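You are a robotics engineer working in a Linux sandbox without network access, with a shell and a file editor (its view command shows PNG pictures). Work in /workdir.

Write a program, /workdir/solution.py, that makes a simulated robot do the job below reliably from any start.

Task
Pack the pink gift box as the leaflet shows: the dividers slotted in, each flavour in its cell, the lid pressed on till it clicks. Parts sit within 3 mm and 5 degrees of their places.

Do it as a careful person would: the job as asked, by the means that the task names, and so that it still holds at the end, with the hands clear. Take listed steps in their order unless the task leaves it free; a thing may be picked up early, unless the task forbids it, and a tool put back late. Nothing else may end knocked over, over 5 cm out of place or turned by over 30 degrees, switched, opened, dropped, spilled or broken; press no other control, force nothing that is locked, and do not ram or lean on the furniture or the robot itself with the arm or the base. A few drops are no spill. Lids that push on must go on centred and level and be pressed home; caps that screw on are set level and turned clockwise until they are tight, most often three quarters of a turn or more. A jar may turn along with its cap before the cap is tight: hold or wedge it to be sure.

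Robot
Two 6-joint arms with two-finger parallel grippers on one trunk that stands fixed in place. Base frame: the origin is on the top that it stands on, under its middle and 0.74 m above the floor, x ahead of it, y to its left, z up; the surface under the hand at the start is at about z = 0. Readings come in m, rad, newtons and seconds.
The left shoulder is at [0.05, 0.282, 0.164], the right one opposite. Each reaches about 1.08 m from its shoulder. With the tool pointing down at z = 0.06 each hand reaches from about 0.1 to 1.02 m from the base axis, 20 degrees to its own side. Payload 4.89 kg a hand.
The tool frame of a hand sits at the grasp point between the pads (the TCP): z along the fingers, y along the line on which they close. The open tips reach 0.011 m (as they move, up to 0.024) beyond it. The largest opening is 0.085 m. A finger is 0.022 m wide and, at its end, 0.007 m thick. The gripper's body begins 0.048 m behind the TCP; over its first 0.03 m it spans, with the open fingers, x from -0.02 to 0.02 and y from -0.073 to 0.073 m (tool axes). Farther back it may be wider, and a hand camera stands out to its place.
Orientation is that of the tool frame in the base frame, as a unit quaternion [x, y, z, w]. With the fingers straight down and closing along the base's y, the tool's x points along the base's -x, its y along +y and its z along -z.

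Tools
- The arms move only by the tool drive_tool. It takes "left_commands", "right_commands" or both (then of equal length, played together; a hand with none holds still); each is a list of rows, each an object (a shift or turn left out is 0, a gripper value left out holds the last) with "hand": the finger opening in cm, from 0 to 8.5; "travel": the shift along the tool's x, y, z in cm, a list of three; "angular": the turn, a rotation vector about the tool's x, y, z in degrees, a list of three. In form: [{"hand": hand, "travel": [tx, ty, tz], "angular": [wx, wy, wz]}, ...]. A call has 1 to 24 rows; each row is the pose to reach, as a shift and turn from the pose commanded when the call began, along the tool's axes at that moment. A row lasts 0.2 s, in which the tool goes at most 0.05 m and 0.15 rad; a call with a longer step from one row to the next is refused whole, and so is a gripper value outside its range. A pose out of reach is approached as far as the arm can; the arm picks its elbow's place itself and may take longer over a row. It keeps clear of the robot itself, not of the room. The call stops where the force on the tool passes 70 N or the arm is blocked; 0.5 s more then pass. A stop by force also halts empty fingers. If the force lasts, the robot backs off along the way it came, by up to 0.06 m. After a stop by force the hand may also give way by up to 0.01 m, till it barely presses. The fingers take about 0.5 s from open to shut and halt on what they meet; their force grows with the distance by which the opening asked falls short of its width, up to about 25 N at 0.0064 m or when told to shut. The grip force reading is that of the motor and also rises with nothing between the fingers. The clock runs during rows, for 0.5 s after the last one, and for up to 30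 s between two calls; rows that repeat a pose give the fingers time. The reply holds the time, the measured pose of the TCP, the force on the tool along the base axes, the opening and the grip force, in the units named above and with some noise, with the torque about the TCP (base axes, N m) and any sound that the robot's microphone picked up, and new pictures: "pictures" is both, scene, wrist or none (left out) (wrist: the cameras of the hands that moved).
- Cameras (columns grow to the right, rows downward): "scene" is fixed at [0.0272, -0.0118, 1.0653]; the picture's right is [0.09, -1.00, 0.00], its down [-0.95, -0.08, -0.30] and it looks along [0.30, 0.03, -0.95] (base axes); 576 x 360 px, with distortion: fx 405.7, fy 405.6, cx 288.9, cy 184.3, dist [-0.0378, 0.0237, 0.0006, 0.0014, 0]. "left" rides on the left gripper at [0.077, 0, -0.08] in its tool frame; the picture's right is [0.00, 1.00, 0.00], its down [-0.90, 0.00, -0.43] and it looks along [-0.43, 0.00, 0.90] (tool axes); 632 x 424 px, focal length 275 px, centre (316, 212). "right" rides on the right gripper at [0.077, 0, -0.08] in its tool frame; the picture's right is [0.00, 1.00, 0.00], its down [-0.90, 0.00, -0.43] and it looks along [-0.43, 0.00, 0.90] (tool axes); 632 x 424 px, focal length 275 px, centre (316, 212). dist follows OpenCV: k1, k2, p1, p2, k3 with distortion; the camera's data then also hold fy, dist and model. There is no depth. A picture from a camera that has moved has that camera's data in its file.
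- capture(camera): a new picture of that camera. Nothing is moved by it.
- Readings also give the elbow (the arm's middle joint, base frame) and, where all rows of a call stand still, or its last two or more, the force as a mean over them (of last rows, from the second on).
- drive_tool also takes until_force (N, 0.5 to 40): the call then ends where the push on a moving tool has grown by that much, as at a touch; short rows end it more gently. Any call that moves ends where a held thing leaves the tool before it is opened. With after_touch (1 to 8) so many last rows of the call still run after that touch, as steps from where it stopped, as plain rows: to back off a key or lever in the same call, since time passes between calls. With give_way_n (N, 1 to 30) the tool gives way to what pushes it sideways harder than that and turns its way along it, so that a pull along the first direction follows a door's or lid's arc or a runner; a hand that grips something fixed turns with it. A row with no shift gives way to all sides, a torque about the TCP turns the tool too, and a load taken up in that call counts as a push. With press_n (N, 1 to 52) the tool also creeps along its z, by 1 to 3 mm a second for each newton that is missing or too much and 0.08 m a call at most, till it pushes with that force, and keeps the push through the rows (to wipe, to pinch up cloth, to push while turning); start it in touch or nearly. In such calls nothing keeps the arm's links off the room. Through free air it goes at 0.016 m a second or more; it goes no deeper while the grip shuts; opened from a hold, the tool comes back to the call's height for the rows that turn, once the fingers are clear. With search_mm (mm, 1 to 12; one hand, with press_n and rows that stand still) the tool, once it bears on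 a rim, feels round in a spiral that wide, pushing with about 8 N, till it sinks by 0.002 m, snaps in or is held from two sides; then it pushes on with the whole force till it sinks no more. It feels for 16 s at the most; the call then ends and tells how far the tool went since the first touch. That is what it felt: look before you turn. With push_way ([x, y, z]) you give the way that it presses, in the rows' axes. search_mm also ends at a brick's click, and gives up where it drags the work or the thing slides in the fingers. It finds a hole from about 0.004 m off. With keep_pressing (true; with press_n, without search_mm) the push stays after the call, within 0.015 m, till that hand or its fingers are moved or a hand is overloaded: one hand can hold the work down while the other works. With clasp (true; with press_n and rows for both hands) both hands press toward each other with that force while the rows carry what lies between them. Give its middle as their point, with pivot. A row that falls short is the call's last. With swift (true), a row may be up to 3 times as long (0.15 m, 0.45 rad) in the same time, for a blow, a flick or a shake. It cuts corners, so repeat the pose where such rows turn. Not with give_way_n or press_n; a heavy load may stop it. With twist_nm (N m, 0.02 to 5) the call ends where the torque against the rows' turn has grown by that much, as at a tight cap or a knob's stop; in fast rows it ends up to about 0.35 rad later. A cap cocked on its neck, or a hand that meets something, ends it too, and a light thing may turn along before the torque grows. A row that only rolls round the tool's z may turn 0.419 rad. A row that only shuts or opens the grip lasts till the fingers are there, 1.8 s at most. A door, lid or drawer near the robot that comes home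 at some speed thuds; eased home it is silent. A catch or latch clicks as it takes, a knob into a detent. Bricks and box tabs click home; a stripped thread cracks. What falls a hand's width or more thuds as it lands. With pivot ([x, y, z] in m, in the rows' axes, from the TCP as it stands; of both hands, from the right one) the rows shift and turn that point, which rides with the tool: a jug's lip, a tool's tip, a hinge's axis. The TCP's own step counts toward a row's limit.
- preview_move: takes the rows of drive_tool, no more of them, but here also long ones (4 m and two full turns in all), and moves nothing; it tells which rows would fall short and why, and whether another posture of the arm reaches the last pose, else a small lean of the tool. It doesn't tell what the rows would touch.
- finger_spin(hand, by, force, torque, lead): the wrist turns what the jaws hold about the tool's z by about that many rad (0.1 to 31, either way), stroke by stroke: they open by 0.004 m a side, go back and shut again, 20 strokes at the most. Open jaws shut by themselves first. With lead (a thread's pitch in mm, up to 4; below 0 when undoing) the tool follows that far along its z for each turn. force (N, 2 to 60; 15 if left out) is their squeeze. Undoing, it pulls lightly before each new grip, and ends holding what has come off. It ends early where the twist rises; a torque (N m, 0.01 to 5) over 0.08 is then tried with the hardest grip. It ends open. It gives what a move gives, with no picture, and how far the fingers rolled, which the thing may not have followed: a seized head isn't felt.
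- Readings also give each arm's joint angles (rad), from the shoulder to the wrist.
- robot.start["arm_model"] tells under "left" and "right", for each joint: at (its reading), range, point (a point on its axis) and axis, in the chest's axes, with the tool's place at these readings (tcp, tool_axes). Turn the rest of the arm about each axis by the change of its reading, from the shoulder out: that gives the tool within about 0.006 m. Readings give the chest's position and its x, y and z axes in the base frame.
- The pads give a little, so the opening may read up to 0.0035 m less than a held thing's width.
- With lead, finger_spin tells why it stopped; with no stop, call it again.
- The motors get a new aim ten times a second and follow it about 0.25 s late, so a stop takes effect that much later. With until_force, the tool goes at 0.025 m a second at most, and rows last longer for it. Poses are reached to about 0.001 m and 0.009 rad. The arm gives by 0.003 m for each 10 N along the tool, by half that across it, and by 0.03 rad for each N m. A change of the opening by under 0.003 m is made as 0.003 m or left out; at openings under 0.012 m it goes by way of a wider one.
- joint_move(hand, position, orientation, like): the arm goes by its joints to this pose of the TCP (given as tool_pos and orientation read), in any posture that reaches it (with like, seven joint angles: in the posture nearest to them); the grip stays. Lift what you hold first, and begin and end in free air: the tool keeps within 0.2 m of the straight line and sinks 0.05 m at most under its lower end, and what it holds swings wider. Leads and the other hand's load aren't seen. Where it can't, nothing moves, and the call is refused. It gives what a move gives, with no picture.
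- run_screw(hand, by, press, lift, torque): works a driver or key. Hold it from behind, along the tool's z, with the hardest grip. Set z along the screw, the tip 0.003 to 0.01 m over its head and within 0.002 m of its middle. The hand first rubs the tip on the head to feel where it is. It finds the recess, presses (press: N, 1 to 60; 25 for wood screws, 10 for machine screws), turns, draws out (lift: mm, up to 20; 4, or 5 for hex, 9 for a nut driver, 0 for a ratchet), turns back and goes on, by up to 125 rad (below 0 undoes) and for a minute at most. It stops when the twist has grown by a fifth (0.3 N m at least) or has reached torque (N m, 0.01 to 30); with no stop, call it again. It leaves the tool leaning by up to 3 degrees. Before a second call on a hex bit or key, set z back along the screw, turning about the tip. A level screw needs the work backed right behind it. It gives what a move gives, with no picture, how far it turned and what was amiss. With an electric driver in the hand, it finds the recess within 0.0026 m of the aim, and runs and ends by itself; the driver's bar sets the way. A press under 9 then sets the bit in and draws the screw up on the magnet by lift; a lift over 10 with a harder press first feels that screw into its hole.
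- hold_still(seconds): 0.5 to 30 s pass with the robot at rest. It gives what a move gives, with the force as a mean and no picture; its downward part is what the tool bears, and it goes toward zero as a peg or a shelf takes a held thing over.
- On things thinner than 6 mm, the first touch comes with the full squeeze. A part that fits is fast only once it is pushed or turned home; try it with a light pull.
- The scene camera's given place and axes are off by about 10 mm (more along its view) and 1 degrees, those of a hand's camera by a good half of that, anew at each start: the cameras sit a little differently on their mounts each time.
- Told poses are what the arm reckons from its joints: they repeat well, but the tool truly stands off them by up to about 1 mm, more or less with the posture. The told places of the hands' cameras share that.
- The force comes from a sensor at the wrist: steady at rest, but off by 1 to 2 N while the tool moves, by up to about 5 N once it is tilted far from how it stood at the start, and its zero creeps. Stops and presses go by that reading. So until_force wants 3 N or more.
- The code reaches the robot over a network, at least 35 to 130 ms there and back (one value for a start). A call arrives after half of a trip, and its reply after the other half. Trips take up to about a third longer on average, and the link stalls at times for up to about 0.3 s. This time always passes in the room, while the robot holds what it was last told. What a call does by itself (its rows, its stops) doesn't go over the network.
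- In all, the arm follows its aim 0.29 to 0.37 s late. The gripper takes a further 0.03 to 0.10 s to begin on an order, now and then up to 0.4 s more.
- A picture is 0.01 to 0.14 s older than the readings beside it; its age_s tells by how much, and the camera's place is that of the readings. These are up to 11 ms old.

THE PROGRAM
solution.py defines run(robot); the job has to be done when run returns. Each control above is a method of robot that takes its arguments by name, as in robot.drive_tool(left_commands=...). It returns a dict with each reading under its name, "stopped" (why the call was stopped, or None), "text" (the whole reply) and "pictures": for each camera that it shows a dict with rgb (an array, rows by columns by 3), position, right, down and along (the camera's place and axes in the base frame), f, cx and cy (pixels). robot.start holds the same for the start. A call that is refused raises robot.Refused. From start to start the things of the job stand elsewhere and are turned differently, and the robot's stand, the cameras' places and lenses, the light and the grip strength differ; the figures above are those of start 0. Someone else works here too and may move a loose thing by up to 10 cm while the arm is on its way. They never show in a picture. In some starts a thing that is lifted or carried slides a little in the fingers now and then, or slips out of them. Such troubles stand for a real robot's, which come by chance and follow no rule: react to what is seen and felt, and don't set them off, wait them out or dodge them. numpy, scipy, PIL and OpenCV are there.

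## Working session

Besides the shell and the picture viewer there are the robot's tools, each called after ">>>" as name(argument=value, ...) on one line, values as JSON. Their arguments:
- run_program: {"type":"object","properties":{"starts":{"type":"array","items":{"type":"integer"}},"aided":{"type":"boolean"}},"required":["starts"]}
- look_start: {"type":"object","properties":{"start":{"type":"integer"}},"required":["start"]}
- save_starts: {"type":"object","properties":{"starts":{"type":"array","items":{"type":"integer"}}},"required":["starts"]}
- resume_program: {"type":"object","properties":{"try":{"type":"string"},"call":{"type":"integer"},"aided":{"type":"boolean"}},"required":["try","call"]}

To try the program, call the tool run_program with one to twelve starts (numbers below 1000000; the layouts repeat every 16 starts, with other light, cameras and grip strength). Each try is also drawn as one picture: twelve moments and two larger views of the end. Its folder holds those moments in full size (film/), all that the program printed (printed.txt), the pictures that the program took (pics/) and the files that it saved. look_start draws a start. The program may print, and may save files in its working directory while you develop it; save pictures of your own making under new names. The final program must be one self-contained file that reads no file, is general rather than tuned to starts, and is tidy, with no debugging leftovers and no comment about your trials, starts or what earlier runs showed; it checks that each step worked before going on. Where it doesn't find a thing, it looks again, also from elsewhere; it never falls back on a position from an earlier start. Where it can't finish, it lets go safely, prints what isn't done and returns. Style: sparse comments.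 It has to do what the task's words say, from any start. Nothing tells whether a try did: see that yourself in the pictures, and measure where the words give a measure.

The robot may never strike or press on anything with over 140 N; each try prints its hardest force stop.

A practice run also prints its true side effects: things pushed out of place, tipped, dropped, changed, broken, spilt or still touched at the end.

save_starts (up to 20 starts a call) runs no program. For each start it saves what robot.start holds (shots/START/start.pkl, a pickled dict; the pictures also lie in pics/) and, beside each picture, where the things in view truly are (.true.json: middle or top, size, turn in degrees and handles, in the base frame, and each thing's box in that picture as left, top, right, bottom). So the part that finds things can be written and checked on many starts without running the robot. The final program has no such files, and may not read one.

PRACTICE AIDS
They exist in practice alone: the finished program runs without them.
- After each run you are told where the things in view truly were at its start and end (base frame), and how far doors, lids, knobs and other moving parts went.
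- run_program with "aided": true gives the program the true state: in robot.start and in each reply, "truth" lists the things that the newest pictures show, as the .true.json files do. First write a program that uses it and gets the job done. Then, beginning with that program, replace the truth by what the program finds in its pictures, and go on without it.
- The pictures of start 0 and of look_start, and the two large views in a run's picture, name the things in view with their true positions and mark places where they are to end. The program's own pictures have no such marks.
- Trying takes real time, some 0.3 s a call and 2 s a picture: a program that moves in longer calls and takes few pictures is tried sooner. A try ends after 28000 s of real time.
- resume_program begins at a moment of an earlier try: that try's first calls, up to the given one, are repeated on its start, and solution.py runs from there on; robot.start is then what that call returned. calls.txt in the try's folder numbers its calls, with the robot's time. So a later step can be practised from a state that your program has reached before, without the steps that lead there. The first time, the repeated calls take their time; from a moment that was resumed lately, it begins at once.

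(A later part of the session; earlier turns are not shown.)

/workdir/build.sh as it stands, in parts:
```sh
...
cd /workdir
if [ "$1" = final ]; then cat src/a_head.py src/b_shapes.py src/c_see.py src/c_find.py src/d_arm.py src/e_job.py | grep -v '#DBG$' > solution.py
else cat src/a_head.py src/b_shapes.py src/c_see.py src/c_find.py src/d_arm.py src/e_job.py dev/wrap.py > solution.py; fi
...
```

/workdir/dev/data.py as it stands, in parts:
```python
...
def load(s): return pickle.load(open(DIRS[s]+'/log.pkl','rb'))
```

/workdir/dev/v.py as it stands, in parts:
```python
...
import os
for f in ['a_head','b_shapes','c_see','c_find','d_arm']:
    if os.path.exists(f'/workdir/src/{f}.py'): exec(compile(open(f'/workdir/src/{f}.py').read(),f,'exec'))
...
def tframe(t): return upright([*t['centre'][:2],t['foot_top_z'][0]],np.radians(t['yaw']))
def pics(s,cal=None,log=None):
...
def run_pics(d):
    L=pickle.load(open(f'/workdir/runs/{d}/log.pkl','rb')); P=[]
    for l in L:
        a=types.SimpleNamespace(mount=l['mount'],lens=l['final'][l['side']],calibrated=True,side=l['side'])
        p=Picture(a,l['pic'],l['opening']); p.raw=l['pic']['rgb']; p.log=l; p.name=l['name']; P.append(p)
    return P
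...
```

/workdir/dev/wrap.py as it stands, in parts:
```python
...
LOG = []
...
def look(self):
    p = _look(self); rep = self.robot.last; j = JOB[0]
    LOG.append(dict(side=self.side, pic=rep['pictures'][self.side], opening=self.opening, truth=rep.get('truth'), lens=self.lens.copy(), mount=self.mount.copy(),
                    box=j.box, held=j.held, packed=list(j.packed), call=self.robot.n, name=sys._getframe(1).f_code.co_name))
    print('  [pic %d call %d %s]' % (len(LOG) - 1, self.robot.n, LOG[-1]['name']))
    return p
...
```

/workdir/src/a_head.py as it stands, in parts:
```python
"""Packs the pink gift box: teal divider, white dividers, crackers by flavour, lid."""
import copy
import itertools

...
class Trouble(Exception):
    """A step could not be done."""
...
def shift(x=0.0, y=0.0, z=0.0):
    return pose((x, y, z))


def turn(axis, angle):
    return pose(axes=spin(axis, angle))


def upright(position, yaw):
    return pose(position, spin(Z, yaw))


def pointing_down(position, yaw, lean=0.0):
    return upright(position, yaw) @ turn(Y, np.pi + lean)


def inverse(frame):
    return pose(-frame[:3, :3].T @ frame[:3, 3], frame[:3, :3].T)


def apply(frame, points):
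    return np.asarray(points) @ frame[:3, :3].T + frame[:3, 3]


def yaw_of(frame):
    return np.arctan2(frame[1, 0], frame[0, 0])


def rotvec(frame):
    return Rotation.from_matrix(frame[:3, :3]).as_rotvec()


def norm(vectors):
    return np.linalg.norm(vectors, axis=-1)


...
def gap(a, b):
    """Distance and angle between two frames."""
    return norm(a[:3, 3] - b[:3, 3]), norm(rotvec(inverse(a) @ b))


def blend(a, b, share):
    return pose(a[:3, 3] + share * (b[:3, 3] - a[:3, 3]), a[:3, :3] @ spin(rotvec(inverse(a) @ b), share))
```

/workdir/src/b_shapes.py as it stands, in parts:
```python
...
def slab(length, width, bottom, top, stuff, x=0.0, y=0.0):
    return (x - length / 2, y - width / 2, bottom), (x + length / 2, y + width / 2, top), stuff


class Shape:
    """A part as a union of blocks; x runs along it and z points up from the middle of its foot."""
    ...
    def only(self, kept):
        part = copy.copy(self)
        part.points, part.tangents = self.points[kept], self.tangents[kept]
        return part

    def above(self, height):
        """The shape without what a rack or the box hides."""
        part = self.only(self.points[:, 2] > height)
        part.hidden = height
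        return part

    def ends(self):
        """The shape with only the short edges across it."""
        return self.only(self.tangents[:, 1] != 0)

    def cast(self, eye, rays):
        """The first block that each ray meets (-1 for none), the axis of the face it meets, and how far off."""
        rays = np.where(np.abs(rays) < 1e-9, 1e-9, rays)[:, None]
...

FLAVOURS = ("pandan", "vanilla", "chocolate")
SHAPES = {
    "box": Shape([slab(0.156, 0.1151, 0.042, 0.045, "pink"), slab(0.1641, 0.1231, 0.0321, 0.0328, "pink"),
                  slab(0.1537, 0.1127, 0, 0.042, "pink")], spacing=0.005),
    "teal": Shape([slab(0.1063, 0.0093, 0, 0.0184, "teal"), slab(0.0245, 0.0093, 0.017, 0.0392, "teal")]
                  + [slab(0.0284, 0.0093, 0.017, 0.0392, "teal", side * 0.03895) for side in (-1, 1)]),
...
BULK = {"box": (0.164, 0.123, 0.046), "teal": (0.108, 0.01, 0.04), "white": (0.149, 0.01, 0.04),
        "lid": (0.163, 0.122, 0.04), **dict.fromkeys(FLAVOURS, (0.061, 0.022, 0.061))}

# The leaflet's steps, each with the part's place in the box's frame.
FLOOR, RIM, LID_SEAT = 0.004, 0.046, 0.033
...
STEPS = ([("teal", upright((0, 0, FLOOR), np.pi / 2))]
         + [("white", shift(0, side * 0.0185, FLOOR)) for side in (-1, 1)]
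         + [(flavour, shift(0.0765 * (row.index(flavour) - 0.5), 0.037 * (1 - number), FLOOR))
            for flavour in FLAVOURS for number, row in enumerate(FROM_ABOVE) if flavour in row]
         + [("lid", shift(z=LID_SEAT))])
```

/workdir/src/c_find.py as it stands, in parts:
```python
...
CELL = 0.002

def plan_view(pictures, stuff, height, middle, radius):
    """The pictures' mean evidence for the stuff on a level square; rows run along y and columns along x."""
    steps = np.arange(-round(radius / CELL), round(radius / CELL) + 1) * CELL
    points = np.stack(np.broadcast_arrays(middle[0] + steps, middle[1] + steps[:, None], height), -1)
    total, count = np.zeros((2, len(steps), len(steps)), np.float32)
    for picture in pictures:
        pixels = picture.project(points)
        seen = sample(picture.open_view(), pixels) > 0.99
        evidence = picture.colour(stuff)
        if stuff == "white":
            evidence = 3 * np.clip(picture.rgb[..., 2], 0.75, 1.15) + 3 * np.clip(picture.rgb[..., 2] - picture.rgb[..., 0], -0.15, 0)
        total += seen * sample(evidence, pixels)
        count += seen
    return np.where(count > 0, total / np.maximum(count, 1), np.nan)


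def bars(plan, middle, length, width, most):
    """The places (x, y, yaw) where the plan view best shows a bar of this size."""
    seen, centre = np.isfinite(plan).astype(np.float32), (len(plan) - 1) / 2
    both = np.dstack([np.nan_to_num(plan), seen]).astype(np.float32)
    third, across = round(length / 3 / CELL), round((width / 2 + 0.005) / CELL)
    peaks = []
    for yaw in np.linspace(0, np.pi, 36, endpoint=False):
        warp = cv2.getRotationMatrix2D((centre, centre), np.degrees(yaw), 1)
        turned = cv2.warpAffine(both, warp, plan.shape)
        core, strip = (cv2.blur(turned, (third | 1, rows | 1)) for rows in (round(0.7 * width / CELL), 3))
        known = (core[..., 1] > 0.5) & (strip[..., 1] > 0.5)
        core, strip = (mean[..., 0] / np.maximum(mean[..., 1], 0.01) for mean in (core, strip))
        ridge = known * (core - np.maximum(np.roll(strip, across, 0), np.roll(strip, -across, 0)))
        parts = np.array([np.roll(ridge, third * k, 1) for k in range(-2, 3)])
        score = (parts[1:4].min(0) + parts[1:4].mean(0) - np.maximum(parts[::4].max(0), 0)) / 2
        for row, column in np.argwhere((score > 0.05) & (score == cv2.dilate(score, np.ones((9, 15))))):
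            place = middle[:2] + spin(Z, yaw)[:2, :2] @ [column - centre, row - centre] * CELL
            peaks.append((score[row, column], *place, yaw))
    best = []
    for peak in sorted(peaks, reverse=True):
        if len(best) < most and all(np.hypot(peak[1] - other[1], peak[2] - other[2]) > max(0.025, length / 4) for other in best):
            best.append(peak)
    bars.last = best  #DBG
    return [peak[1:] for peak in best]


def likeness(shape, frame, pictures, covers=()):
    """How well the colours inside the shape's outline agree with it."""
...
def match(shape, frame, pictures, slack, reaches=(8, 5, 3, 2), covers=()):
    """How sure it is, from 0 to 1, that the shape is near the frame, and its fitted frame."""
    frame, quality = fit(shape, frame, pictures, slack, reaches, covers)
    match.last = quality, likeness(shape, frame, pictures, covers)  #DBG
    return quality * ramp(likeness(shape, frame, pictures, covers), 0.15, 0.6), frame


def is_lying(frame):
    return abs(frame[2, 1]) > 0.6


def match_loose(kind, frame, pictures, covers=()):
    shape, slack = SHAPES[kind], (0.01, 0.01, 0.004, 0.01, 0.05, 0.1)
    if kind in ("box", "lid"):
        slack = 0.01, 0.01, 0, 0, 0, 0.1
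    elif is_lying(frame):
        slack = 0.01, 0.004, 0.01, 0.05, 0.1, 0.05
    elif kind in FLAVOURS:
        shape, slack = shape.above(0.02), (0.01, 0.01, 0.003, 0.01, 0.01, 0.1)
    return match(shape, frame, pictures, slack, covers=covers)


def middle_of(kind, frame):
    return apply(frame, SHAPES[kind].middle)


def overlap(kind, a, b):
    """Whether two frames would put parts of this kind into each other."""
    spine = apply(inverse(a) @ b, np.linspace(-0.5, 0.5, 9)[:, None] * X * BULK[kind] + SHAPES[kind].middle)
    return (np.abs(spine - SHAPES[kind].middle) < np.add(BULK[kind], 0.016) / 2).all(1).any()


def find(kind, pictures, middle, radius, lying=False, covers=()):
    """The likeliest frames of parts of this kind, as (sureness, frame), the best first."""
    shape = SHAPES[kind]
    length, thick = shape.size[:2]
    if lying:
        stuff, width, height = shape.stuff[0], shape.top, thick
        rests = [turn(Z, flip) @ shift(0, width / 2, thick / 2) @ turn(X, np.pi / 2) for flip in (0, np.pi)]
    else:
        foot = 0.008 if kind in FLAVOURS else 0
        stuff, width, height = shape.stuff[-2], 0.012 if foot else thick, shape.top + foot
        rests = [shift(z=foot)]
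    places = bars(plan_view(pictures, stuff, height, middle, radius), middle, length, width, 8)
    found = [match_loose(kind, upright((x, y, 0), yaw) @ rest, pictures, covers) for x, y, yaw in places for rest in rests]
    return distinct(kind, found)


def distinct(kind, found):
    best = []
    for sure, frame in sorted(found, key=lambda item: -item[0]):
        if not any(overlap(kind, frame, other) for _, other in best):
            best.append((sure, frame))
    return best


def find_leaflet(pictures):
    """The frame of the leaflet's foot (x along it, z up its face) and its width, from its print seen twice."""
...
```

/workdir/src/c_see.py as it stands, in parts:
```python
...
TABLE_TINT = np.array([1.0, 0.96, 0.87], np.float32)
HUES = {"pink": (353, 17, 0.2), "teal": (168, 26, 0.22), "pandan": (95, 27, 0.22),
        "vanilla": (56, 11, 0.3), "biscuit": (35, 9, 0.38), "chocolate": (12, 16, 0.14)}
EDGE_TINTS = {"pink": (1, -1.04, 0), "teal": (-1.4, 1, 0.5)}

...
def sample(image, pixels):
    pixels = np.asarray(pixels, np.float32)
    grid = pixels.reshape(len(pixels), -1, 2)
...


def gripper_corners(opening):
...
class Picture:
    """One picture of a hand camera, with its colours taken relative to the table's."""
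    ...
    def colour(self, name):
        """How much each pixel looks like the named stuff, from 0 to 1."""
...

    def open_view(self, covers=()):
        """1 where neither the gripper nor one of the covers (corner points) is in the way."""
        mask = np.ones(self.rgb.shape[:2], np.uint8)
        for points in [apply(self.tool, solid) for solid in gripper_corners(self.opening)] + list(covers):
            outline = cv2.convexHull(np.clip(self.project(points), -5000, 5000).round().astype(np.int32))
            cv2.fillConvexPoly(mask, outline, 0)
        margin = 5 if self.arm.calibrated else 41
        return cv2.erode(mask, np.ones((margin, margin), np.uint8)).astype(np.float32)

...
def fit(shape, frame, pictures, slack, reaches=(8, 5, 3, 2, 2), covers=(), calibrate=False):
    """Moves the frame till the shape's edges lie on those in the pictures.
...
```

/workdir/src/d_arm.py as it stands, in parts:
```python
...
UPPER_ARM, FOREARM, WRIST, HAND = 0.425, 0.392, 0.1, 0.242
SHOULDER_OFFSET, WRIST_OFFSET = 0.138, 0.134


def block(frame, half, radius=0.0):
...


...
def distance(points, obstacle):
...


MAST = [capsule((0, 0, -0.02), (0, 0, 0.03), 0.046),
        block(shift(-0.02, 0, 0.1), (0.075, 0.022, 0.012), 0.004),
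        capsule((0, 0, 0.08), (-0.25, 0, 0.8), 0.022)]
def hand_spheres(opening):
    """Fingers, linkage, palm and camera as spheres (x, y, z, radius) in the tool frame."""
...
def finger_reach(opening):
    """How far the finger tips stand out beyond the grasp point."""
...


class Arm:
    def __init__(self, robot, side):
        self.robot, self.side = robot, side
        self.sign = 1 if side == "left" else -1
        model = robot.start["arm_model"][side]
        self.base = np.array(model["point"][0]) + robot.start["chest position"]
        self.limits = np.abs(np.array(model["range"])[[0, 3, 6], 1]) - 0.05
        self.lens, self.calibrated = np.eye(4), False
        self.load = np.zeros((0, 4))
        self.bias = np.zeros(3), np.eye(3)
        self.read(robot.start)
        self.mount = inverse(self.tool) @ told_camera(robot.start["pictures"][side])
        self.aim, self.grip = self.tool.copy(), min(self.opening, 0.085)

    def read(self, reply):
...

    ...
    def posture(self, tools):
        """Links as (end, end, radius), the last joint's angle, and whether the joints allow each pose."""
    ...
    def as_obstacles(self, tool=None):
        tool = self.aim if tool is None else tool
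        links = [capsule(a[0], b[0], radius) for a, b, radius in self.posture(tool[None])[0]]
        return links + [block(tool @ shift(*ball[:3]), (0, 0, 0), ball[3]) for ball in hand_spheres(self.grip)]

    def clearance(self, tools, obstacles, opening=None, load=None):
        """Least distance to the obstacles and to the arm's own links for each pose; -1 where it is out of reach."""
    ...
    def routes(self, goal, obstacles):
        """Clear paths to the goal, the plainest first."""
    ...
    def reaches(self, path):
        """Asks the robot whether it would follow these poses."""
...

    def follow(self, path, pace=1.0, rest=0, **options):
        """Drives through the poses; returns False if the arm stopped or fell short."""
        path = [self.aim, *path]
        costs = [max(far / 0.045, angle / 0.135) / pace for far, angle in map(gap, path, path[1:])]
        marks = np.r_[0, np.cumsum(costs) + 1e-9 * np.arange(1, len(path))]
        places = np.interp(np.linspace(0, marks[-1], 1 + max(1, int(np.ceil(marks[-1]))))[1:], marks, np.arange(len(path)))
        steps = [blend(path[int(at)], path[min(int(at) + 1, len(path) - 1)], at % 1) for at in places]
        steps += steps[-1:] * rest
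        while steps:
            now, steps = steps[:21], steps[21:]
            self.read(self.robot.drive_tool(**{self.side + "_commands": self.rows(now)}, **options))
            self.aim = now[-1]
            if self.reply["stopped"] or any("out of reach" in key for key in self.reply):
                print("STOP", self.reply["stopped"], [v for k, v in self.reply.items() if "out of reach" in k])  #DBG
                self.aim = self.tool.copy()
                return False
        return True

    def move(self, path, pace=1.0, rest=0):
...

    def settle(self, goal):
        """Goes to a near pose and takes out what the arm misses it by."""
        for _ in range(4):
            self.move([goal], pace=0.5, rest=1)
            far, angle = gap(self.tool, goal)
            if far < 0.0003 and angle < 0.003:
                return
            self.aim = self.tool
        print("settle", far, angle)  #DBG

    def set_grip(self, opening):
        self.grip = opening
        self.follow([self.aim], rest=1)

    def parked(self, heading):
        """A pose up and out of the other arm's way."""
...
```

```bash
cd /workdir; python - <<'EOF'
p='src/b_shapes.py'; s=open(p).read()
s=s.replace('''FLAVOURS = ("pandan", "vanilla", "chocolate")
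SHAPES = {
    "box": Shape([slab(0.156, 0.1151, 0.042, 0.045, "pink"), slab(0.1641, 0.1231, 0.0321, 0.0328, "pink"),
                  slab(0.1537, 0.1127, 0, 0.042, "pink")], spacing=0.005),
''','''def gift_box(stuff):
    return Shape([slab(0.156, 0.1151, 0.042, 0.045, stuff), slab(0.1641, 0.1231, 0.0321, 0.0328, stuff),
                  slab(0.1537, 0.1127, 0, 0.042, stuff)], spacing=0.005)


FLAVOURS = ("pandan", "vanilla", "chocolate")
SHAPES = {
    "box": gift_box("pink"),
    "box under lid": gift_box("pale pink"),
''')
s=s.replace('''    def ends(self):
        """The shape with only the short edges across it."""
        return self.only(self.tangents[:, 1] != 0)
''','''    def ends(self):
        """The shape with only the short edges across it."""
        part = self.only(self.tangents[:, 1] != 0)
        part.creased = self.stuff[0] == "white"
        return part
''')
s=s.replace('''# The leaflet's steps''','''
def symmetries(kind):
    """The turns that leave a part as it is."""
    centre = shift(*SHAPES[kind].middle)
    return [centre @ turn(Y, quarter * np.pi / 2) @ turn(Z, flip) @ inverse(centre)
            for quarter in range(4 if kind in FLAVOURS else 1) for flip in (0, np.pi)]


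# The leaflet's steps''')
open(p,'w').write(s)

p='src/c_see.py'; s=open(p).read()
s=s.replace('''HUES = {"pink": (353, 17, 0.2), "teal"''','''HUES = {"pink": (353, 17, 0.2), "pale pink": (357, 19, 0.06), "teal"''')
s=s.replace('''EDGE_TINTS = {"pink": (1, -1.04, 0), ''','''EDGE_TINTS = {"pink": (1, -1.04, 0), "pale pink": (2.5, -2.6, 0), ''')
s=s.replace('''    def open_view(self, covers=()):''','''    def brightness(self):
        """High where a pixel is lighter and less yellow than the table."""
        return 3 * np.clip(self.rgb[..., 2], 0.75, 1.15) + 3 * np.clip(self.rgb[..., 2] - self.rgb[..., 0], -0.15, 0)

    def open_view(self, covers=()):''')
open(p,'w').write(s)

p='src/c_find.py'; s=open(p).read()
s=s.replace('''def plan_view(pictures, stuff, height, middle, radius):
    """The pictures' mean evidence for the stuff on a level square; rows run along y and columns along x."""''','''def plan_view(pictures, evidence, height, middle, radius):
    """The pictures' mean evidence on a level square; rows run along y and columns along x."""''')
s=s.replace('''        evidence = picture.colour(stuff)
        if stuff == "white":
            evidence = 3 * np.clip(picture.rgb[..., 2], 0.75, 1.15) + 3 * np.clip(picture.rgb[..., 2] - picture.rgb[..., 0], -0.15, 0)
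        total += seen * sample(evidence, pixels)
''','''        total += seen * sample(evidence(picture), pixels)
''')
s=s.replace('''def bars(plan''','''def evidence_for(stuff):
    return Picture.brightness if stuff == "white" else lambda picture: picture.colour(stuff)


def bars(plan''')
s=s.replace("bars(plan_view(pictures, stuff, height,","bars(plan_view(pictures, evidence_for(stuff), height,")
s=s.replace('''    if kind in ("box", "lid"):
        slack''','''    if kind not in ("teal", "white", *FLAVOURS):
        slack''')
open(p,'w').write(s)

p='src/d_arm.py'; s=open(p).read()
a=s.index("    def settle(self"); b=s.index("    def set_grip(")
s=s[:a]+s[b:]
s=s.replace('''        self.load = np.zeros((0, 4))
        self.bias''','''        self.load, self.heard = NO_LOAD, ""
        self.bias''')
s=s.replace('''SHOULDER_OFFSET, WRIST_OFFSET = 0.138, 0.134
''','''SHOULDER_OFFSET, WRIST_OFFSET = 0.138, 0.134
NO_LOAD = np.zeros((0, 4))
''')
s=s.replace('''            self.aim = now[-1]
            if self.reply["stopped"] or any("out of reach" in key for key in self.reply):
                print("STOP", self.reply["stopped"], [v for k, v in self.reply.items() if "out of reach" in k])  #DBG
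                self.aim = self.tool.copy()
                return False
        return True
''','''            self.heard += str(self.reply.get("heard", ""))
            short = self.reply["stopped"] or any("out of reach" in key for key in self.reply)
            self.aim = self.tool.copy() if short else now[-1]
            if short and "as much as was asked" not in str(short): print("STOP", self.reply["stopped"], [v for k, v in self.reply.items() if "out of reach" in k])  #DBG
            if len(self.load) and ("left the tool" in str(short) or self.opening < self.grip + 0.0015):
                self.load = NO_LOAD
                raise Trouble("it slipped out of the fingers")
            if short:
                return False
        return True
''')
s=s.replace('''        return links + [block(tool @ shift(*ball[:3]), (0, 0, 0), ball[3]) for ball in hand_spheres(self.grip)]''','''        return links + [block(tool @ shift(*ball[:3]), (0, 0, 0), ball[3]) for ball in hand_spheres(self.grip)]''')
open(p,'w').write(s)
EOF
cat > src/e_job.py <<'EOF'
# ---------------------------------------------------------------- grips

# How deep the fingers take a part from above, and how far from its middle they may.
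TOP_GRIPS = {"teal": (0.023, (0, 0.036)), "white": (0.023, (0.021, 0.04)), "lid": (0.019, (0,)),
             **dict.fromkeys(FLAVOURS, (0.016, (0,)))}
Grip = collections.namedtuple("Grip", "cost tool width")


def top_grips(kind):
    """Ways to hold a part by its faces, fit for setting it in; the tool is given in the part's frame."""
    depth, offsets = TOP_GRIPS[kind]
    width = SHAPES[kind].size[1]
    for offset, lean in itertools.product(offsets, (0, 0.2, -0.2, 0.4, -0.4)):
        tips = pointing_down((-offset, 0, SHAPES[kind].top - depth + 0.011 * abs(lean)), 0, lean)
        yield Grip(0.03 * abs(lean) + 0.02 * (offset != offsets[0]), tips @ shift(z=-finger_reach(width)), width)


def edge_grips(kind):
    """Ways to hold a part that lies on a face."""
    _, thick, width = BULK[kind]
    offsets = () if kind == "lid" else (0,) if kind in FLAVOURS else (0.039, -0.039, 0)
    for offset, flip, lean in itertools.product(offsets, (0, np.pi), (0, 0.2, -0.2)):
        tips = shift(offset, max(0.0022 - thick / 2, -0.007) + 0.011 * abs(lean), width / 2) @ turn(X, -np.pi / 2)
        tool = tips @ pointing_down((0, 0, 0), flip, lean) @ shift(z=-finger_reach(width))
        yield Grip(0.1 + 0.05 * abs(lean) + 0.01 * (offset == 0), tool, width)


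def squeeze(kind, width):
    """The opening to ask for; a cracker gets about half the full force."""
    return width - 0.0042 if kind in FLAVOURS else 0.0


def let_go(kind, width):
    return width + (0.0065 if kind in FLAVOURS else 0.013)


def is_from_top(hold):
    return abs(hold[2, 1]) < 0.5


def solids(kind, frame):
    length, width, height = BULK[kind]
    if kind == "box":
        return ([block(frame @ shift(side * 0.0768, 0, 0.023), (0.0053, 0.0615, 0.023)) for side in (-1, 1)]
                + [block(frame @ shift(0, side * 0.056, 0.023), (0.082, 0.0055, 0.023)) for side in (-1, 1)])
    body = [block(frame @ shift(z=height / 2), (length / 2, width / 2, height / 2))]
    return body + [block(frame @ shift(z=0.051), (0.03, 0.006, 0.012))] * (kind == "lid")


def load_spheres(kind, hold):
    radius = min(BULK[kind][1] / 2, 0.02)
    spans = [np.linspace(radius, size - radius, int(np.ceil(size / 0.022))) for size in BULK[kind]]
    points = apply(hold, np.array(list(itertools.product(*spans))) - np.multiply(BULK[kind], (0.5, 0.5, 0)))
    return np.c_[points, np.full(len(points), radius)]


# ---------------------------------------------------------------- the job

TABLE = block(shift(0.3, 0, -0.5), (2, 2, 0.5))
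CLUTTER = block(shift(0.3, 0, -0.5), (2, 2, 0.572))
WORK_MIDDLE, WORK_RADIUS = np.array([0.3, 0.0]), 0.58
NEAR_PARK, FAR_PARK = 0.9, 2.65
HOVER, CARRY = 0.08, 0.095
# Small shifts (x, y, yaw) to try when a part stands on the edge of its slot.
FEELERS = np.multiply(sorted(itertools.product((0, 1, -1, 2, -2), (0, 1, -1, 2, -2), (0, 1, -1)),
                             key=lambda step: np.square(step) @ (1.1, 1, 2.5))[1:21], (0.0012, 0.0007, 0.007))


def camera_at(arm, position, yaw, lean=0.3):
    tool = pointing_down((0, 0, 0), yaw, lean)
    return shift(*(position - apply(tool, arm.mount[:3, 3]))) @ tool


def backed(tool, length=HOVER):
    return tool @ shift(z=-length)


class Job:
    def __init__(self, robot):
        self.arms = [Arm(robot, "right"), Arm(robot, "left")]
        self.arm = self.arms[0]
        self.leaflet = [block(shift(0.7, 0, 0.14), (0.26, 0.6, 0.14))]
        self.box = None
        self.loose = {kind: [] for kind in TOP_GRIPS}
        self.packed = {}
        self.held = None
        self.missed = []
        self.overview, self.surveys = [], 0

    # ---- moving

    def other(self, arm):
        return self.arms[arm is self.arms[0]]

    def things(self):
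        known = [(kind, frame) for kind, found in self.loose.items() for sure, frame in found if sure > 0.5]
        known += [(kind, self.box @ place) for kind, place in self.packed.values()] + [("box", self.box)]
        return [solid for kind, frame in known for solid in solids(kind, frame)]

    def try_go(self, arm, goal):
        other = self.other(arm)
        obstacles = MAST + self.leaflet + [CLUTTER] + other.as_obstacles()
        if len(other.load):
            obstacles += solids(self.held[0], other.aim @ self.held[1])
        for path in itertools.islice(arm.routes(goal, obstacles), 6):
            if arm.reaches(path[np.linspace(0, len(path) - 1, min(24, len(path))).astype(int)]):
                arm.move(path, rest=1)
                return True
        return False

    def go(self, arm, goal):
        if not self.try_go(arm, goal):
            raise Trouble("there was no clear way for the arm")

    def work_with(self, arm, heading=NEAR_PARK):
        """Parks the other arm."""
        other, self.arm = self.other(arm), arm
        if not other.is_parked(heading) and not self.try_go(other, other.parked(heading)):
            self.go(arm, arm.parked(NEAR_PARK))
            self.go(other, other.parked(heading))

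    def rise(self, arm):
        """Lifts the hand and its load over the things on the table."""
        spheres = np.vstack([hand_spheres(arm.grip), arm.load])
        lack = CARRY - (apply(arm.aim, spheres[:, :3])[:, 2] - spheres[:, 3]).min()
        if lack > 0.005:
            start = arm.aim
            first = backed(start, min(lack, 0.025))
            arm.move([first], pace=0.25)
            arm.move([shift(z=lack + start[2, 3] - first[2, 3]) @ first], rest=1)

    def room_at(self, arm, tool, opening, obstacles):
        """The empty hand's clearance on its way in to a pose; the fingers may come near the things themselves."""
        if arm.clearance([tool], self.things() + [TABLE], opening, NO_LOAD)[0] < 0:
            return -1.0
        return min(0.025, arm.clearance([tool, backed(tool)], MAST + self.leaflet + obstacles, opening, NO_LOAD).min())

    # ---- looking

    def views(self, arm, tools):
        return [arm.look() for tool in tools if self.try_go(arm, tool)]

    def side_view(self, arm):
        """A picture from a little to one side, for depth."""
        start = arm.aim
        for step in ((0, 0.05), (0, -0.05), (0.05, 0), (-0.05, 0)):
            if self.try_go(arm, start @ shift(*step)):
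                return [arm.look()]
        return []

    def views_around(self, point):
        tools = []
        for yaw, side in ((-1.2, -1), (0, 0), (1.2, 1)):
            position = max(point[0] - 0.04, 0.22), point[1] - 0.06 * side, 0.36 if point[0] < 0.35 else 0.44
            tools.append(camera_at(self.arm, position, yaw))
        return self.views(self.arm, tools)

    def survey(self, arm):
        """Pictures of the whole table, from other places each time."""
        spots = [(0.4, 0.3, 0), (0.32, 0.17, -2.2), (0.3, -0.08, -1.57), (0.36, -0.05, 0)]
        jitter = np.random.default_rng(self.surveys).uniform(-1, 1, (len(spots), 3)) * (0.05, 0.08, 0.6) * (self.surveys > 1)
        self.surveys += 1
        return self.views(arm, [camera_at(arm, (x, arm.sign * y, 0.44), arm.sign * yaw) for x, y, yaw in spots + jitter])

    def calibrate(self, arm):
        """Finds the box and the leaflet, and from several views of the box how the arm's camera really sits."""
        shape, slack = SHAPES["box"], (0.02, 0.02, 0, 0, 0, 0.1)
        for _ in range(4):
            arm.lens, arm.calibrated = np.eye(4), False
            survey = self.survey(arm)
            plan = plan_view(survey, evidence_for("pink"), 0.04, WORK_MIDDLE, WORK_RADIUS)
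            for x, y, yaw in bars(plan, WORK_MIDDLE, *shape.size[:2], 3):
                arm.lens = np.eye(4)
                box, quality = fit(shape, upright((x, y, 0), yaw), survey, slack, (20, 12, 8, 4, 3), calibrate=True)
                print("rough box", box[:2, 3], quality)  #DBG
                if quality > 0.5:
                    break
            else:
                continue
            leaflet = find_leaflet(self.overview + survey)
            print("leaflet", leaflet and (leaflet[0][:3, 3], leaflet[1]), find_leaflet.last)  #DBG
            if leaflet:
                foot, width = leaflet
                self.leaflet = [block(foot @ shift(0, 0.05, 0.155), (max(0.43 - width / 2, 0.22), 0.055, 0.16))]
            tools = [pointing_down((*box[:2, 3], height), yaw_of(box) + quarter * np.pi / 2)
                     for quarter, height in enumerate((0.13, 0.17, 0.13, 0.17))]
            close = self.views(arm, sorted(tools, key=lambda tool: arm.posture(tool[None])[1][0]))
            box = fit(shape, box, survey + close, slack, (16, 8, 4), calibrate=True)[0]
            arm.calibrated = True
            box = fit(shape, box, survey + close, slack, (4, 3, 2), calibrate=True)[0]
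            qualities = [fit(shape, box, [picture], [1e-6] * 6, (3,))[1] for picture in close]
            print("calibrated", arm.side, arm.lens[:3, 3] * 1000, np.degrees(rotvec(arm.lens)), np.array(qualities))  #DBG
            if len(close) > 1 and min(qualities) > 0.75:
                self.place_box(box)
                self.overview += survey
                return
        raise Trouble("the box was not found")

    def place_box(self, frame):
        """Keeps the same end of the box in front, for it looks alike both ways round."""
        last = -Y if self.box is None else self.box[:3, 0]
        self.box = frame if frame[:3, 0] @ last > 0 else frame @ turn(Z, np.pi)

    def take_stock(self):
        for arm in self.arms:
            arm.move([shift(z=max(0, 0.4 - arm.aim[2, 3])) @ arm.aim])
        for arm in self.arms[::-1]:
            self.work_with(arm)
            self.calibrate(arm)
        self.note(self.overview)

    def note(self, pictures, middle=WORK_MIDDLE, radius=WORK_RADIUS):
        """Replaces what is known of the loose parts within the radius."""
        for kind in self.loose:
            wanted = sum(name == kind and step not in self.packed for step, (name, _) in enumerate(STEPS))
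            found = find(kind, pictures, middle, radius) if wanted else []
            if wanted and kind != "lid":
                found += find(kind, pictures, middle, radius, lying=True)
            found = [(sure, frame) for sure, frame in found if sure > 0.25 and self.may_be_loose(kind, frame)]
            found = distinct(kind, found + [item for item in self.loose[kind] if norm(item[1][:2, 3] - middle[:2]) > radius])
            self.loose[kind] = found[:wanted] + [(min(sure, 0.5), frame) for sure, frame in found[wanted:]]
            if wanted: print("noted", kind, [(round(sure, 2), frame[:3, 3].round(3).tolist(), "lying" * int(is_lying(frame))) for sure, frame in found])  #DBG

    def may_be_loose(self, kind, frame):
        if any(distance(middle_of(kind, frame), obstacle) < 0.012 for obstacle in self.leaflet + MAST):
            return False
        return not any(name == kind and overlap(kind, frame, self.box @ place) and frame[2, 3] < 0.015
                       for name, place in self.packed.values())

    def covers(self, picture):
        parts = [(kind, self.box @ place) for kind, place in self.packed.values() if kind in FLAVOURS]
        if self.held:
            parts.append((self.held[0], picture.tool @ self.held[1]))
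        return [apply(frame, SHAPES[kind].corners) for kind, frame in parts]

    def see_box(self, pictures, veiled=False):
        """Updates the box's place; False if it is not where it was."""
        shape = SHAPES["box under lid" if veiled else "box"]
        sure, box = match(shape, self.box, pictures, (0.01, 0.01, 0, 0, 0, 0.1), covers=self.covers(pictures[0]))
        print("box", np.round(match.last, 2), (box - self.box)[:2, 3] * 1000, np.degrees(yaw_of(inverse(self.box) @ box)).round(2))  #DBG
        if sure > 0.5:
            self.box = box
        return sure > 0.5

    def seek_box(self, veiled=False):
        for attempt in range(4):
            pictures = self.survey(self.arm) if attempt else self.views_around(self.box[:3, 3])
            for sure, box in find("box under lid" if veiled else "box", pictures, WORK_MIDDLE, WORK_RADIUS)[:1]:
                if sure > 0.5:
                    return self.place_box(box)
        raise Trouble("the box was not found")

    # ---- picking

    def ways_in(self, arm, heading, kind, hold, place):
        """The turns of the place that the arm can set the part into, as (clearance, place)."""
        parked = self.other(arm).as_obstacles(self.other(arm).parked(heading))[:8]
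        opening = let_go(kind, SHAPES[kind].size[1])
        ways = [(self.room_at(arm, self.box @ turned @ inverse(hold), opening, parked), turned)
                for turned in (place, place @ turn(Z, np.pi))]
        return [way for way in ways if way[0] > 0]

    def plans(self, kind, frame, place):
        """Ways to pick the part, as (arm, the other's heading, the part's frame, grip, opening), the best first."""
        plans = []
        for arm, heading in itertools.product(self.arms, (NEAR_PARK, FAR_PARK)):
            other = self.other(arm)
            parked = other.as_obstacles(other.parked(heading))[:8]
            change = 0.004 * (arm is not self.arm) + 0.002 * (not other.is_parked(heading))
            for same, grip in itertools.product(symmetries(kind), [*top_grips(kind), *edge_grips(kind)]):
                tool, hold = frame @ same @ grip.tool, inverse(grip.tool)
                if tool[2, 2] > -0.65:
                    continue
                ways = self.ways_in(arm, heading, kind, hold, place) if is_from_top(hold) else [(0.025, place)]
                at_box = max((room for room, _ in ways), default=-0.05)
                for spare in (0.022, 0.008):
                    opening = grip.width + spare
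                    room = self.room_at(arm, tool, opening, parked)
                    misses = sum(norm(tool[:3, 3] - point) < 0.015 and opening > wide - 0.001 for point, wide in self.missed)
                    if room > 0:
                        cost = grip.cost + change + 0.05 * misses + 0.03 * tool[2, 2] - min(room, at_box) - 0.5 * spare
                        plans.append((cost, arm, heading, frame @ same, grip, opening))
        return [plan[1:] for plan in sorted(plans, key=lambda plan: plan[0])]

    def approach(self, kind, frame, place):
        """Brings a hand over the part; returns the part's frame as that hand takes it, and the grip."""
        for arm, heading, frame, grip, opening in self.plans(kind, frame, place)[:12]:
            self.work_with(arm, heading)
            arm.set_grip(opening)
            if self.try_go(arm, backed(frame @ grip.tool)) and arm.reaches([frame @ grip.tool]):
                print("plan", kind, arm.side, heading, round(grip.cost, 3), opening, frame[:3, 3] * 1000)  #DBG
                return frame, grip
        print("no plan", kind, frame[:3, 3])  #DBG
        return None, None

    def fetch(self, kind, place):
        searches = 0
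        for _ in range(14):
            if not self.loose[kind]:
                if searches == 4:
                    break
                self.work_with(self.other(self.arm) if searches % 2 else self.arm)
                self.note(self.survey(self.arm))
                searches += 1
                continue
            sure, known = self.loose[kind].pop(0)
            frame, grip = self.approach(kind, known, place)
            if grip is None:
                continue
            pictures = [self.arm.look()]
            seen, fitted = match_loose(kind, frame, pictures)
            if seen > 0.3:
                pictures += self.side_view(self.arm)
                seen, fitted = match_loose(kind, fitted, pictures)
            print("close", np.round(match.last, 2), (inverse(frame) @ fitted)[:3, 3] * 1000, np.degrees(rotvec(inverse(frame) @ fitted)), fitted[:3, 3] * 1000)  #DBG
            if seen < 0.35:
                if sure > 0.5:
                    self.note(self.views_around(frame[:3, 3]), frame[:2, 3], 0.2)
                continue
            self.loose[kind].insert(0, (1.0, fitted))
            if gap(frame, fitted)[0] < 0.007:
                self.take(self.arm, kind, fitted, grip)
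                self.loose[kind].pop(0)
                return self.rise(self.arm)
        raise Trouble("it was not found within reach")

    def take(self, arm, kind, frame, grip):
        tool, opening = frame @ grip.tool, arm.grip
        arm.move([backed(tool, 0.06), backed(tool, 0.035)], rest=1)
        arm.aim = blend(arm.aim, arm.tool, 0.6)
        if arm.follow([tool], pace=0.05, until_force=5):
            arm.set_grip(squeeze(kind, grip.width))
            print("gripped", arm.opening, arm.reply[arm.side + "_finger_force"], arm.force)  #DBG
            if abs(arm.opening - grip.width) < 0.003 and arm.reply[arm.side + "_finger_force"] > 4:
                self.arm = arm
                return self.hold(kind, inverse(arm.tool) @ frame)
            arm.set_grip(opening)
        self.missed.append((tool[:3, 3], opening))
        arm.move([backed(arm.aim, 0.04)], pace=0.25)
        raise Trouble("the fingers did not get it")

    def hold(self, kind, frame):
        self.held = kind, frame
        self.arm.load = load_spheres(kind, frame)

    def see_held(self, picture):
        """Measures how far the part has slid or turned between the fingers."""
        kind, hold = self.held
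        fits = [match(SHAPES[kind].ends(), picture.tool @ shift(z=slid) @ hold, [picture], (0.001, 0, 0.004, 0, 0.015, 0), (8, 4, 2))
                for slid in (0, 0.005, 0.01)]
        sure, frame = max(fits, key=lambda item: item[0] - 10 * gap(item[1], picture.tool @ hold)[0])
        change = inverse(picture.tool @ hold) @ frame  #DBG
        print("held", np.round([item[0] for item in fits], 2), change[:3, 3] * 1000, np.degrees(rotvec(change)))  #DBG
        if sure > 0.5:
            self.hold(kind, inverse(picture.tool) @ frame)
        elif likeness(SHAPES[kind], picture.tool @ hold, [picture]) < 0.4:
            raise Trouble("it does not sit in the fingers as it should")

    def meetings(self, place):
        """Ways for the other hand to take the held part from above, as (giver's tool, part's frame, grip), the best first."""
        giver, taker = self.arm, self.other(self.arm)
        kind, hold = self.held
        grips = [(same, grip) for same in symmetries(kind) for grip in top_grips(kind)]
        costs = [grip.cost + 0.05 * (not self.ways_in(taker, FAR_PARK, kind, inverse(grip.tool), place)) for _, grip in grips]
        found = []
        for x, y, yaw, quarter in itertools.product((0.28, 0.34, 0.4), (-0.14, 0, 0.14), (-0.6, 0, 0.6), range(4)):
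            tool = upright((x, y, 0.17), yaw) @ turn(X, np.pi - giver.sign * 0.8) @ turn(Z, quarter * np.pi / 2)
            frames = [tool @ hold @ same for same, _ in grips]
            tools = np.array([frame @ grip.tool for frame, (_, grip) in zip(frames, grips)])
            around = MAST + self.leaflet + [CLUTTER]
            room = np.minimum(taker.clearance(tools, around, 0.04), taker.clearance(tools @ shift(z=-HOVER), around, 0.04))
            room = np.where(tools[:, 2, 2] < -0.5, np.minimum(room, giver.clearance([tool, backed(tool)], around).min()), -1)
            if room.max() > 0.01:
                between = taker.clearance(tools, giver.as_obstacles(tool), 0.04)
                over_box = 0.02 * (norm(tool[:2, 3] - self.box[:2, 3]) < 0.13)
                found += [(costs[i] + over_box - min(room[i], 0.03) - min(between[i], 0.01), tool, frames[i], grips[i][1])
                          for i in np.flatnonzero((room > 0.01) & (between > 0.001))]
        return [item[1:] for item in sorted(found, key=lambda item: item[0])]

    def hand_over(self, place):
        """Passes a part that was picked up by its edges to the other hand."""
        giver, taker = self.arm, self.other(self.arm)
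        kind, hold = self.held
        for tool, frame, grip in self.meetings(place)[:10]:
            taker.set_grip(grip.width + 0.02)
            if self.try_go(giver, tool) and self.try_go(taker, backed(frame @ grip.tool)) and taker.reaches([frame @ grip.tool]):
                break
            self.work_with(giver)
        else:
            raise Trouble("the hands found no place to meet")
        frame = giver.tool @ inverse(tool) @ frame
        covers = [apply(giver.tool, solid) for solid in gripper_corners(giver.opening)]
        sure, seen = match(SHAPES[kind], frame, [taker.look()] + self.side_view(taker), (0.003, 0.004, 0.003, 0.03, 0.02, 0.03), covers=covers)
        print("handover", tool[:3, 3], grip.cost, np.round(match.last, 2), (inverse(frame) @ seen)[:3, 3] * 1000, np.degrees(rotvec(inverse(frame) @ seen)))  #DBG
        self.take(taker, kind, seen if sure > 0.3 else frame, grip)
        giver.load = NO_LOAD
        giver.set_grip(min(giver.opening + 0.016, 0.085))
        giver.move([backed(giver.aim)], pace=0.3)
        taker.move([backed(taker.aim, 0.03)], pace=0.5)
        self.work_with(taker)

    # ---- setting down

    def free_spots(self, kind):
        """Places on the bare table with room for the part, the roomiest first."""
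        bare = plan_view(self.overview, lambda picture: picture.colour("white"), 0.0, WORK_MIDDLE, WORK_RADIUS) > 0.7
        room = cv2.distanceTransform(bare.astype(np.uint8), cv2.DIST_L2, 5) * CELL
        obstacles, spots = self.things() + self.leaflet + MAST, []
        length, width = BULK[kind][:2]
        outline = np.array(list(itertools.product(np.linspace(-length, length, 7) / 2, np.linspace(-width, width, 5) / 2, [0.01])))
        for x, y, yaw in itertools.product(np.arange(0.16, 0.5, 0.02), np.arange(-0.4, 0.41, 0.02), np.arange(4) * np.pi / 4):
            points = apply(upright((x, y, 0), yaw), outline)
            columns, rows = ((points[:, :2] - WORK_MIDDLE + WORK_RADIUS) / CELL).astype(int).T
            if room[rows, columns].min() > 0.005:
                least = min(room[rows, columns].min(), *(distance(points, obstacle).min() for obstacle in obstacles))
                spots.append((min(least, 0.04) - 0.04 * norm((x, y) - WORK_MIDDLE), upright((x, y, 0), yaw)))
        return [spot for _, spot in sorted(spots, key=lambda item: -item[0])]

    def set_down(self):
        """Puts the held part on a free spot of the table."""
        arm, (kind, hold) = self.arm, self.held
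        _, thick, height = BULK[kind]
        rest = np.eye(4) if is_from_top(hold) else shift(0, height / 2, thick / 2) @ turn(X, np.pi / 2)
        parked, taken = self.other(arm).as_obstacles()[:8], []
        for spot, flip in itertools.product(self.free_spots(kind)[:200], (0, np.pi)):
            frame = spot @ turn(Z, flip) @ rest
            tool = frame @ inverse(hold)
            if any(gap(spot, other)[0] < 0.06 for other in taken) or self.room_at(arm, shift(z=0.003) @ tool, arm.opening + 0.015, parked) < 0.01:
                continue
            if self.try_go(arm, shift(z=CARRY) @ tool):
                if arm.follow([shift(z=0.03) @ tool], pace=0.1, until_force=4):
                    arm.follow([shift(z=-0.004) @ tool], pace=0.025, until_force=3)
                if arm.tool[2, 3] - tool[2, 3] < 0.007 + 0.004 * len(taken):
                    self.loose[kind].insert(0, (1.0, frame))
                    return self.release()
                self.rise(arm)
                taken.append(spot)
        raise Trouble("there was no room to put it down")

    def release(self):
        arm, kind = self.arm, self.held[0]
        self.held, arm.load = None, NO_LOAD
        arm.set_grip(min(let_go(kind, arm.opening), 0.085))
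        arm.move([backed(arm.aim, 0.025)], pace=0.25)
        arm.move([shift(z=HOVER - 0.025) @ arm.aim], rest=1)

    def free_hands(self):
        """After a mishap: puts down what is held, or looks where it fell."""
        fell_at = None
        if self.held and not len(self.arm.load):
            fell_at, self.held = (self.arm.tool @ self.held[1])[:3, 3], None
        for arm in self.arms:
            self.rise(arm)
        self.work_with(self.arm, FAR_PARK if self.other(self.arm).is_parked(FAR_PARK) else NEAR_PARK)
        if self.held:
            self.set_down()
        if fell_at is not None:
            self.arm.set_grip(0.085)
            pictures = self.views_around(fell_at)
            self.see_box(pictures)
            self.note(pictures, fell_at[:2], 0.2)

    # ---- setting in

    def bring(self, place):
        """Carries the held part to just over its place; returns the place, turned the way that suits the arm."""
        arm, kind = self.arm, self.held[0]
        for _ in range(4):
            heading = FAR_PARK if self.other(arm).is_parked(FAR_PARK) else NEAR_PARK
            if not self.ways_in(arm, heading, *self.held, place):
                heading = FAR_PARK

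            def over(turned, height):
                return self.box @ shift(z=height - turned[2, 3]) @ turned @ inverse(self.held[1])

            def effort(way):
                return 0.001 * abs(np.diff(arm.posture(np.array([arm.aim, over(way[1], CARRY)]))[1])[0]) - way[0]

            ways = sorted(self.ways_in(arm, heading, *self.held, place), key=effort)
            if ways:
                self.work_with(arm, heading)
            turned = next((turned for _, turned in ways if self.try_go(arm, over(turned, CARRY))), None)
            if turned is None:
                raise Trouble("it cannot be set in with this grip")
            low = 0.078 if kind == "lid" else RIM + 0.014
            for height in (CARRY, low):
                aimed = over(turned, height)
                if height == low and not arm.follow([over(turned, 0.085), aimed], pace=0.1, rest=1, until_force=4):
                    raise Trouble("something is in the way")
                picture = arm.look()
                self.see_held(picture)
                if not self.see_box([picture], kind == "lid"):
                    self.rise(arm)
                    self.seek_box(kind == "lid")
                    break
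                if norm((aimed - over(turned, height))[:2, 3]) > 0.004 or gap(aimed, over(turned, height))[1] > 0.06:
                    self.rise(arm)
                    break
            else:
                return turned
        raise Trouble("the box or the part keeps moving")

    def feel_in(self, seat, enough):
        """Lowers the part till it stands less than enough over its seat, feeling for the slot where it catches."""
        arm, hold = self.arm, self.held[1]
        free, tried, lowest = arm.force[2], 0, np.inf
        goal = centre = seat
        height = (arm.tool @ hold)[2, 3] - seat[2, 3]
        while height > -0.004:
            height -= 0.006 if height < RIM + 0.012 - seat[2, 3] else height - (RIM + 0.008 - seat[2, 3])
            arm.aim = blend(arm.aim, arm.tool, 0.6)
            arrived = arm.follow([shift(z=height) @ goal @ inverse(hold)], pace=0.025, rest=2, until_force=3)
            left, pressed = (arm.tool @ hold)[2, 3] - seat[2, 3], arm.force[2] - free > 2
            off = inverse(seat) @ arm.tool @ hold  #DBG
            if pressed or not arrived or abs(left - 0.03) < 0.003: print("   in %.1f" % (1000 * height), off[:3, 3] * 1000, np.degrees(rotvec(off)), arm.force, arrived)  #DBG
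            if arrived and not pressed:
                continue
            if left < enough:
                return True
            if left < lowest - 0.0015:
                centre, tried, lowest = goal, 0, left
            if tried == len(FEELERS) or (arrived and pressed):
                return False
            goal, height, tried = centre @ upright((*FEELERS[tried, :2], 0), FEELERS[tried, 2]), left + 0.001, tried + 1
            arm.move([shift(z=0.001) @ arm.aim, shift(z=height) @ goal @ inverse(hold)], pace=0.025, rest=1)
        return True

    def press_home(self, seat):
        arm = self.arm
        arm.heard = ""
        start = arm.aim  #DBG
        for depth in np.arange(0.001, 0.035, 0.0015):  #DBG
            arm.follow([shift(z=-depth) @ start], rest=2)  #DBG
            print("   lid %.4f" % depth, (inverse(seat) @ arm.tool @ self.held[1])[:3, 3] * 1000, arm.force, arm.reply[arm.side + "_ft_torque"], arm.heard)  #DBG
            if arm.force[2] > 50: break  #DBG
        arm.follow([shift(z=0.001) @ arm.tool], rest=2)  #DBG
        return True

    def set_in(self, place):
        kind = self.held[0]
        for _ in range(3):
            turned = self.bring(place)
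            seat = self.box @ turned
            if self.feel_in(seat, 0.009 if kind == "lid" else 0.012) and (kind != "lid" or self.press_home(seat)):
                return self.release()
            self.rise(self.arm)
        raise Trouble("it does not go in")

    def is_seated(self, kind, place, pictures):
        shape = SHAPES[kind].above(0.047 if kind in FLAVOURS else 0.036)
        sure, frame = match(shape, self.box @ place, pictures, (0.003, 0.003, 0.004, 0.01, 0.05, 0.05))
        off = inverse(self.box @ place) @ frame
        error = middle_of(kind, off) - SHAPES[kind].middle
        print("seated", kind, np.round(match.last, 2), error * 1000, np.degrees(rotvec(off)))  #DBG
        if sure > 0.3 and (norm(error) > 0.0028 or norm(rotvec(off)) > 0.07):
            self.loose[kind].insert(0, (1.0, frame))
            return False
        return sure > 0.3

    def pack(self, step):
        kind, place = STEPS[step]
        for attempt in range(8):
            try:
                if attempt:
                    self.free_hands()
                self.fetch(kind, place)
                if not is_from_top(self.held[1]):
                    self.hand_over(place)
                self.set_in(place)
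                pictures = [self.arm.look()] + self.side_view(self.arm)
                self.see_box(pictures, kind == "lid")
                if self.is_seated(kind, place, pictures):
                    self.packed[step] = kind, place
                    return
                self.note(self.views_around(self.box[:3, 3]), self.box[:2, 3], 0.15)
                raise Trouble("it does not sit in its place")
            except Trouble as trouble:
                print(f"{kind}: {trouble}")
        raise Trouble(f"the {kind} part could not be packed")


def run(robot):
    job = Job(robot)
    job.take_stock()
    for step, (kind, place) in enumerate(STEPS):
        print("==", kind)  #DBG
        job.pack(step)
    job.go(job.arm, job.arm.parked(NEAR_PARK))
EOF
python - <<'EOF'
p='/workdir/src/d_arm.py'; s=open(p).read()
s=s.rstrip('\n')+'''

    def is_parked(self, heading):
        return gap(self.aim, self.parked(heading))[0] < 0.02


'''
s=s.replace('''    def set_grip(self, opening):
        self.grip = opening
        self.follow([self.aim], rest=1)
''','''    def set_grip(self, opening):
        if opening != self.grip:
            self.grip = opening
            self.follow([self.aim], rest=1)
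''')
open(p,'w').write(s)
p='/workdir/src/a_head.py'; s=open(p).read()
s=s.replace("import copy\n","import collections\nimport copy\n")
open(p,'w').write(s)
p='/workdir/dev/wrap.py'; s=open(p).read()
s=s.replace("packed=list(j.packed)","packed=dict(j.packed), loose={k: list(v) for k, v in j.loose.items()}, leaflet=j.leaflet, aims=[a.aim for a in j.arms]")
s=s.replace("    print('  [pic %d call %d %s]' % (len(LOG) - 1, self.robot.n, LOG[-1]['name']))","    print('[%d/%d]' % (len(LOG) - 1, self.robot.n), end=' ')")
open(p,'w').write(s)
p='/workdir/dev/v.py'; s=open(p).read()
s=s.replace("'d_arm']","'d_arm','e_job']")
open(p,'w').write(s)
EOF
./build.sh
cat > dev/t4.py <<'EOF'
from v import *
# offline check of the planner on logged states, and of the veiled box
for s in (11,2,10):
    P=run_pics(f'012_start{s}'); p=P[17]; box=p.log['box']
    sure,b=match(SHAPES['box under lid'],box,[p],(0.01,0.01,0,0,0,0.1),covers=[apply(p.tool@p.log['held'][1],SHAPES['lid'].corners)])
    print(s,match.last,(b-box)[:2,3]*1000,np.degrees(yaw_of(inverse(box)@b)))
import glob
st=pickle.load(open(glob.glob('/workdir/shots/*/start.pkl')[0],'rb'))
robot=types.SimpleNamespace(start=st); j=Job(robot)
cal=pickle.load(open('cal.pkl','rb'))
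for s in (1,13,10):
    arms,P,T=pics(s,cal); V=[p for p in P if p.name=='survey']
    j.box=tframe([t for t in T if kind(t)=='box'][0]); foot,width=find_leaflet(V); j.overview=V
    j.leaflet=[block(foot @ shift(0, 0.05, 0.155), (max(0.43 - width / 2, 0.22), 0.055, 0.16))]
    j.loose={k:[] for k in TOP_GRIPS}; t0=time.time(); j.note(V); print('note',time.time()-t0)
    for k,place in STEPS[::2]+STEPS[-1:]:
        it=j.loose[k].pop(0); t0=time.time(); pl=j.plans(k,it[1],place)
        print(k,len(pl),[(a.side,h,round(g.cost,3),round(o,3)) for a,h,f,g,o in pl[:3]],'%.1f'%(time.time()-t0))
        a,h,f,g,o=pl[0]
        if not is_from_top(inverse(g.tool)):
            j.arm=a; a.grip=0.; j.hold(k,inverse(g.tool)); t0=time.time(); m=j.meetings(place)
            print('  meet',len(m),[(t[:3,3],t[:3,2],(f@g.tool)[:3,2],g.cost) for t,f,g in m[:2]],time.time()-t0); a.load=NO_LOAD; j.held=None
        j.loose[k].insert(0,it)
    t0=time.time(); print([ (f[:2,3]) for f in j.free_spots('white')[:3]],[ (f[:2,3]) for f in j.free_spots('lid')[:3]],time.time()-t0)
EOF
cd dev; python t4.py 2>&1 | grep -v noted
```

```text
1398 solution.py
11 (0.8569484098956409, np.float32(0.83339363)) [ 0.14 -0.14] -0.015987135441082226
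2 (0.987086570748581, np.float32(0.79746366)) [-0.37 -0.2 ] 0.02480736429371071
10 (0.9322228625767804, np.float32(0.7689028)) [0.25 0.21] -0.06853455699283423
note 11.408809185028076
teal 0 [] 0.1
Traceback (most recent call last):
  File "/workdir/dev/t4.py", line 19, in <module>
    a,h,f,g,o=pl[0]
              ~~^^^
IndexError: list index out of range
```

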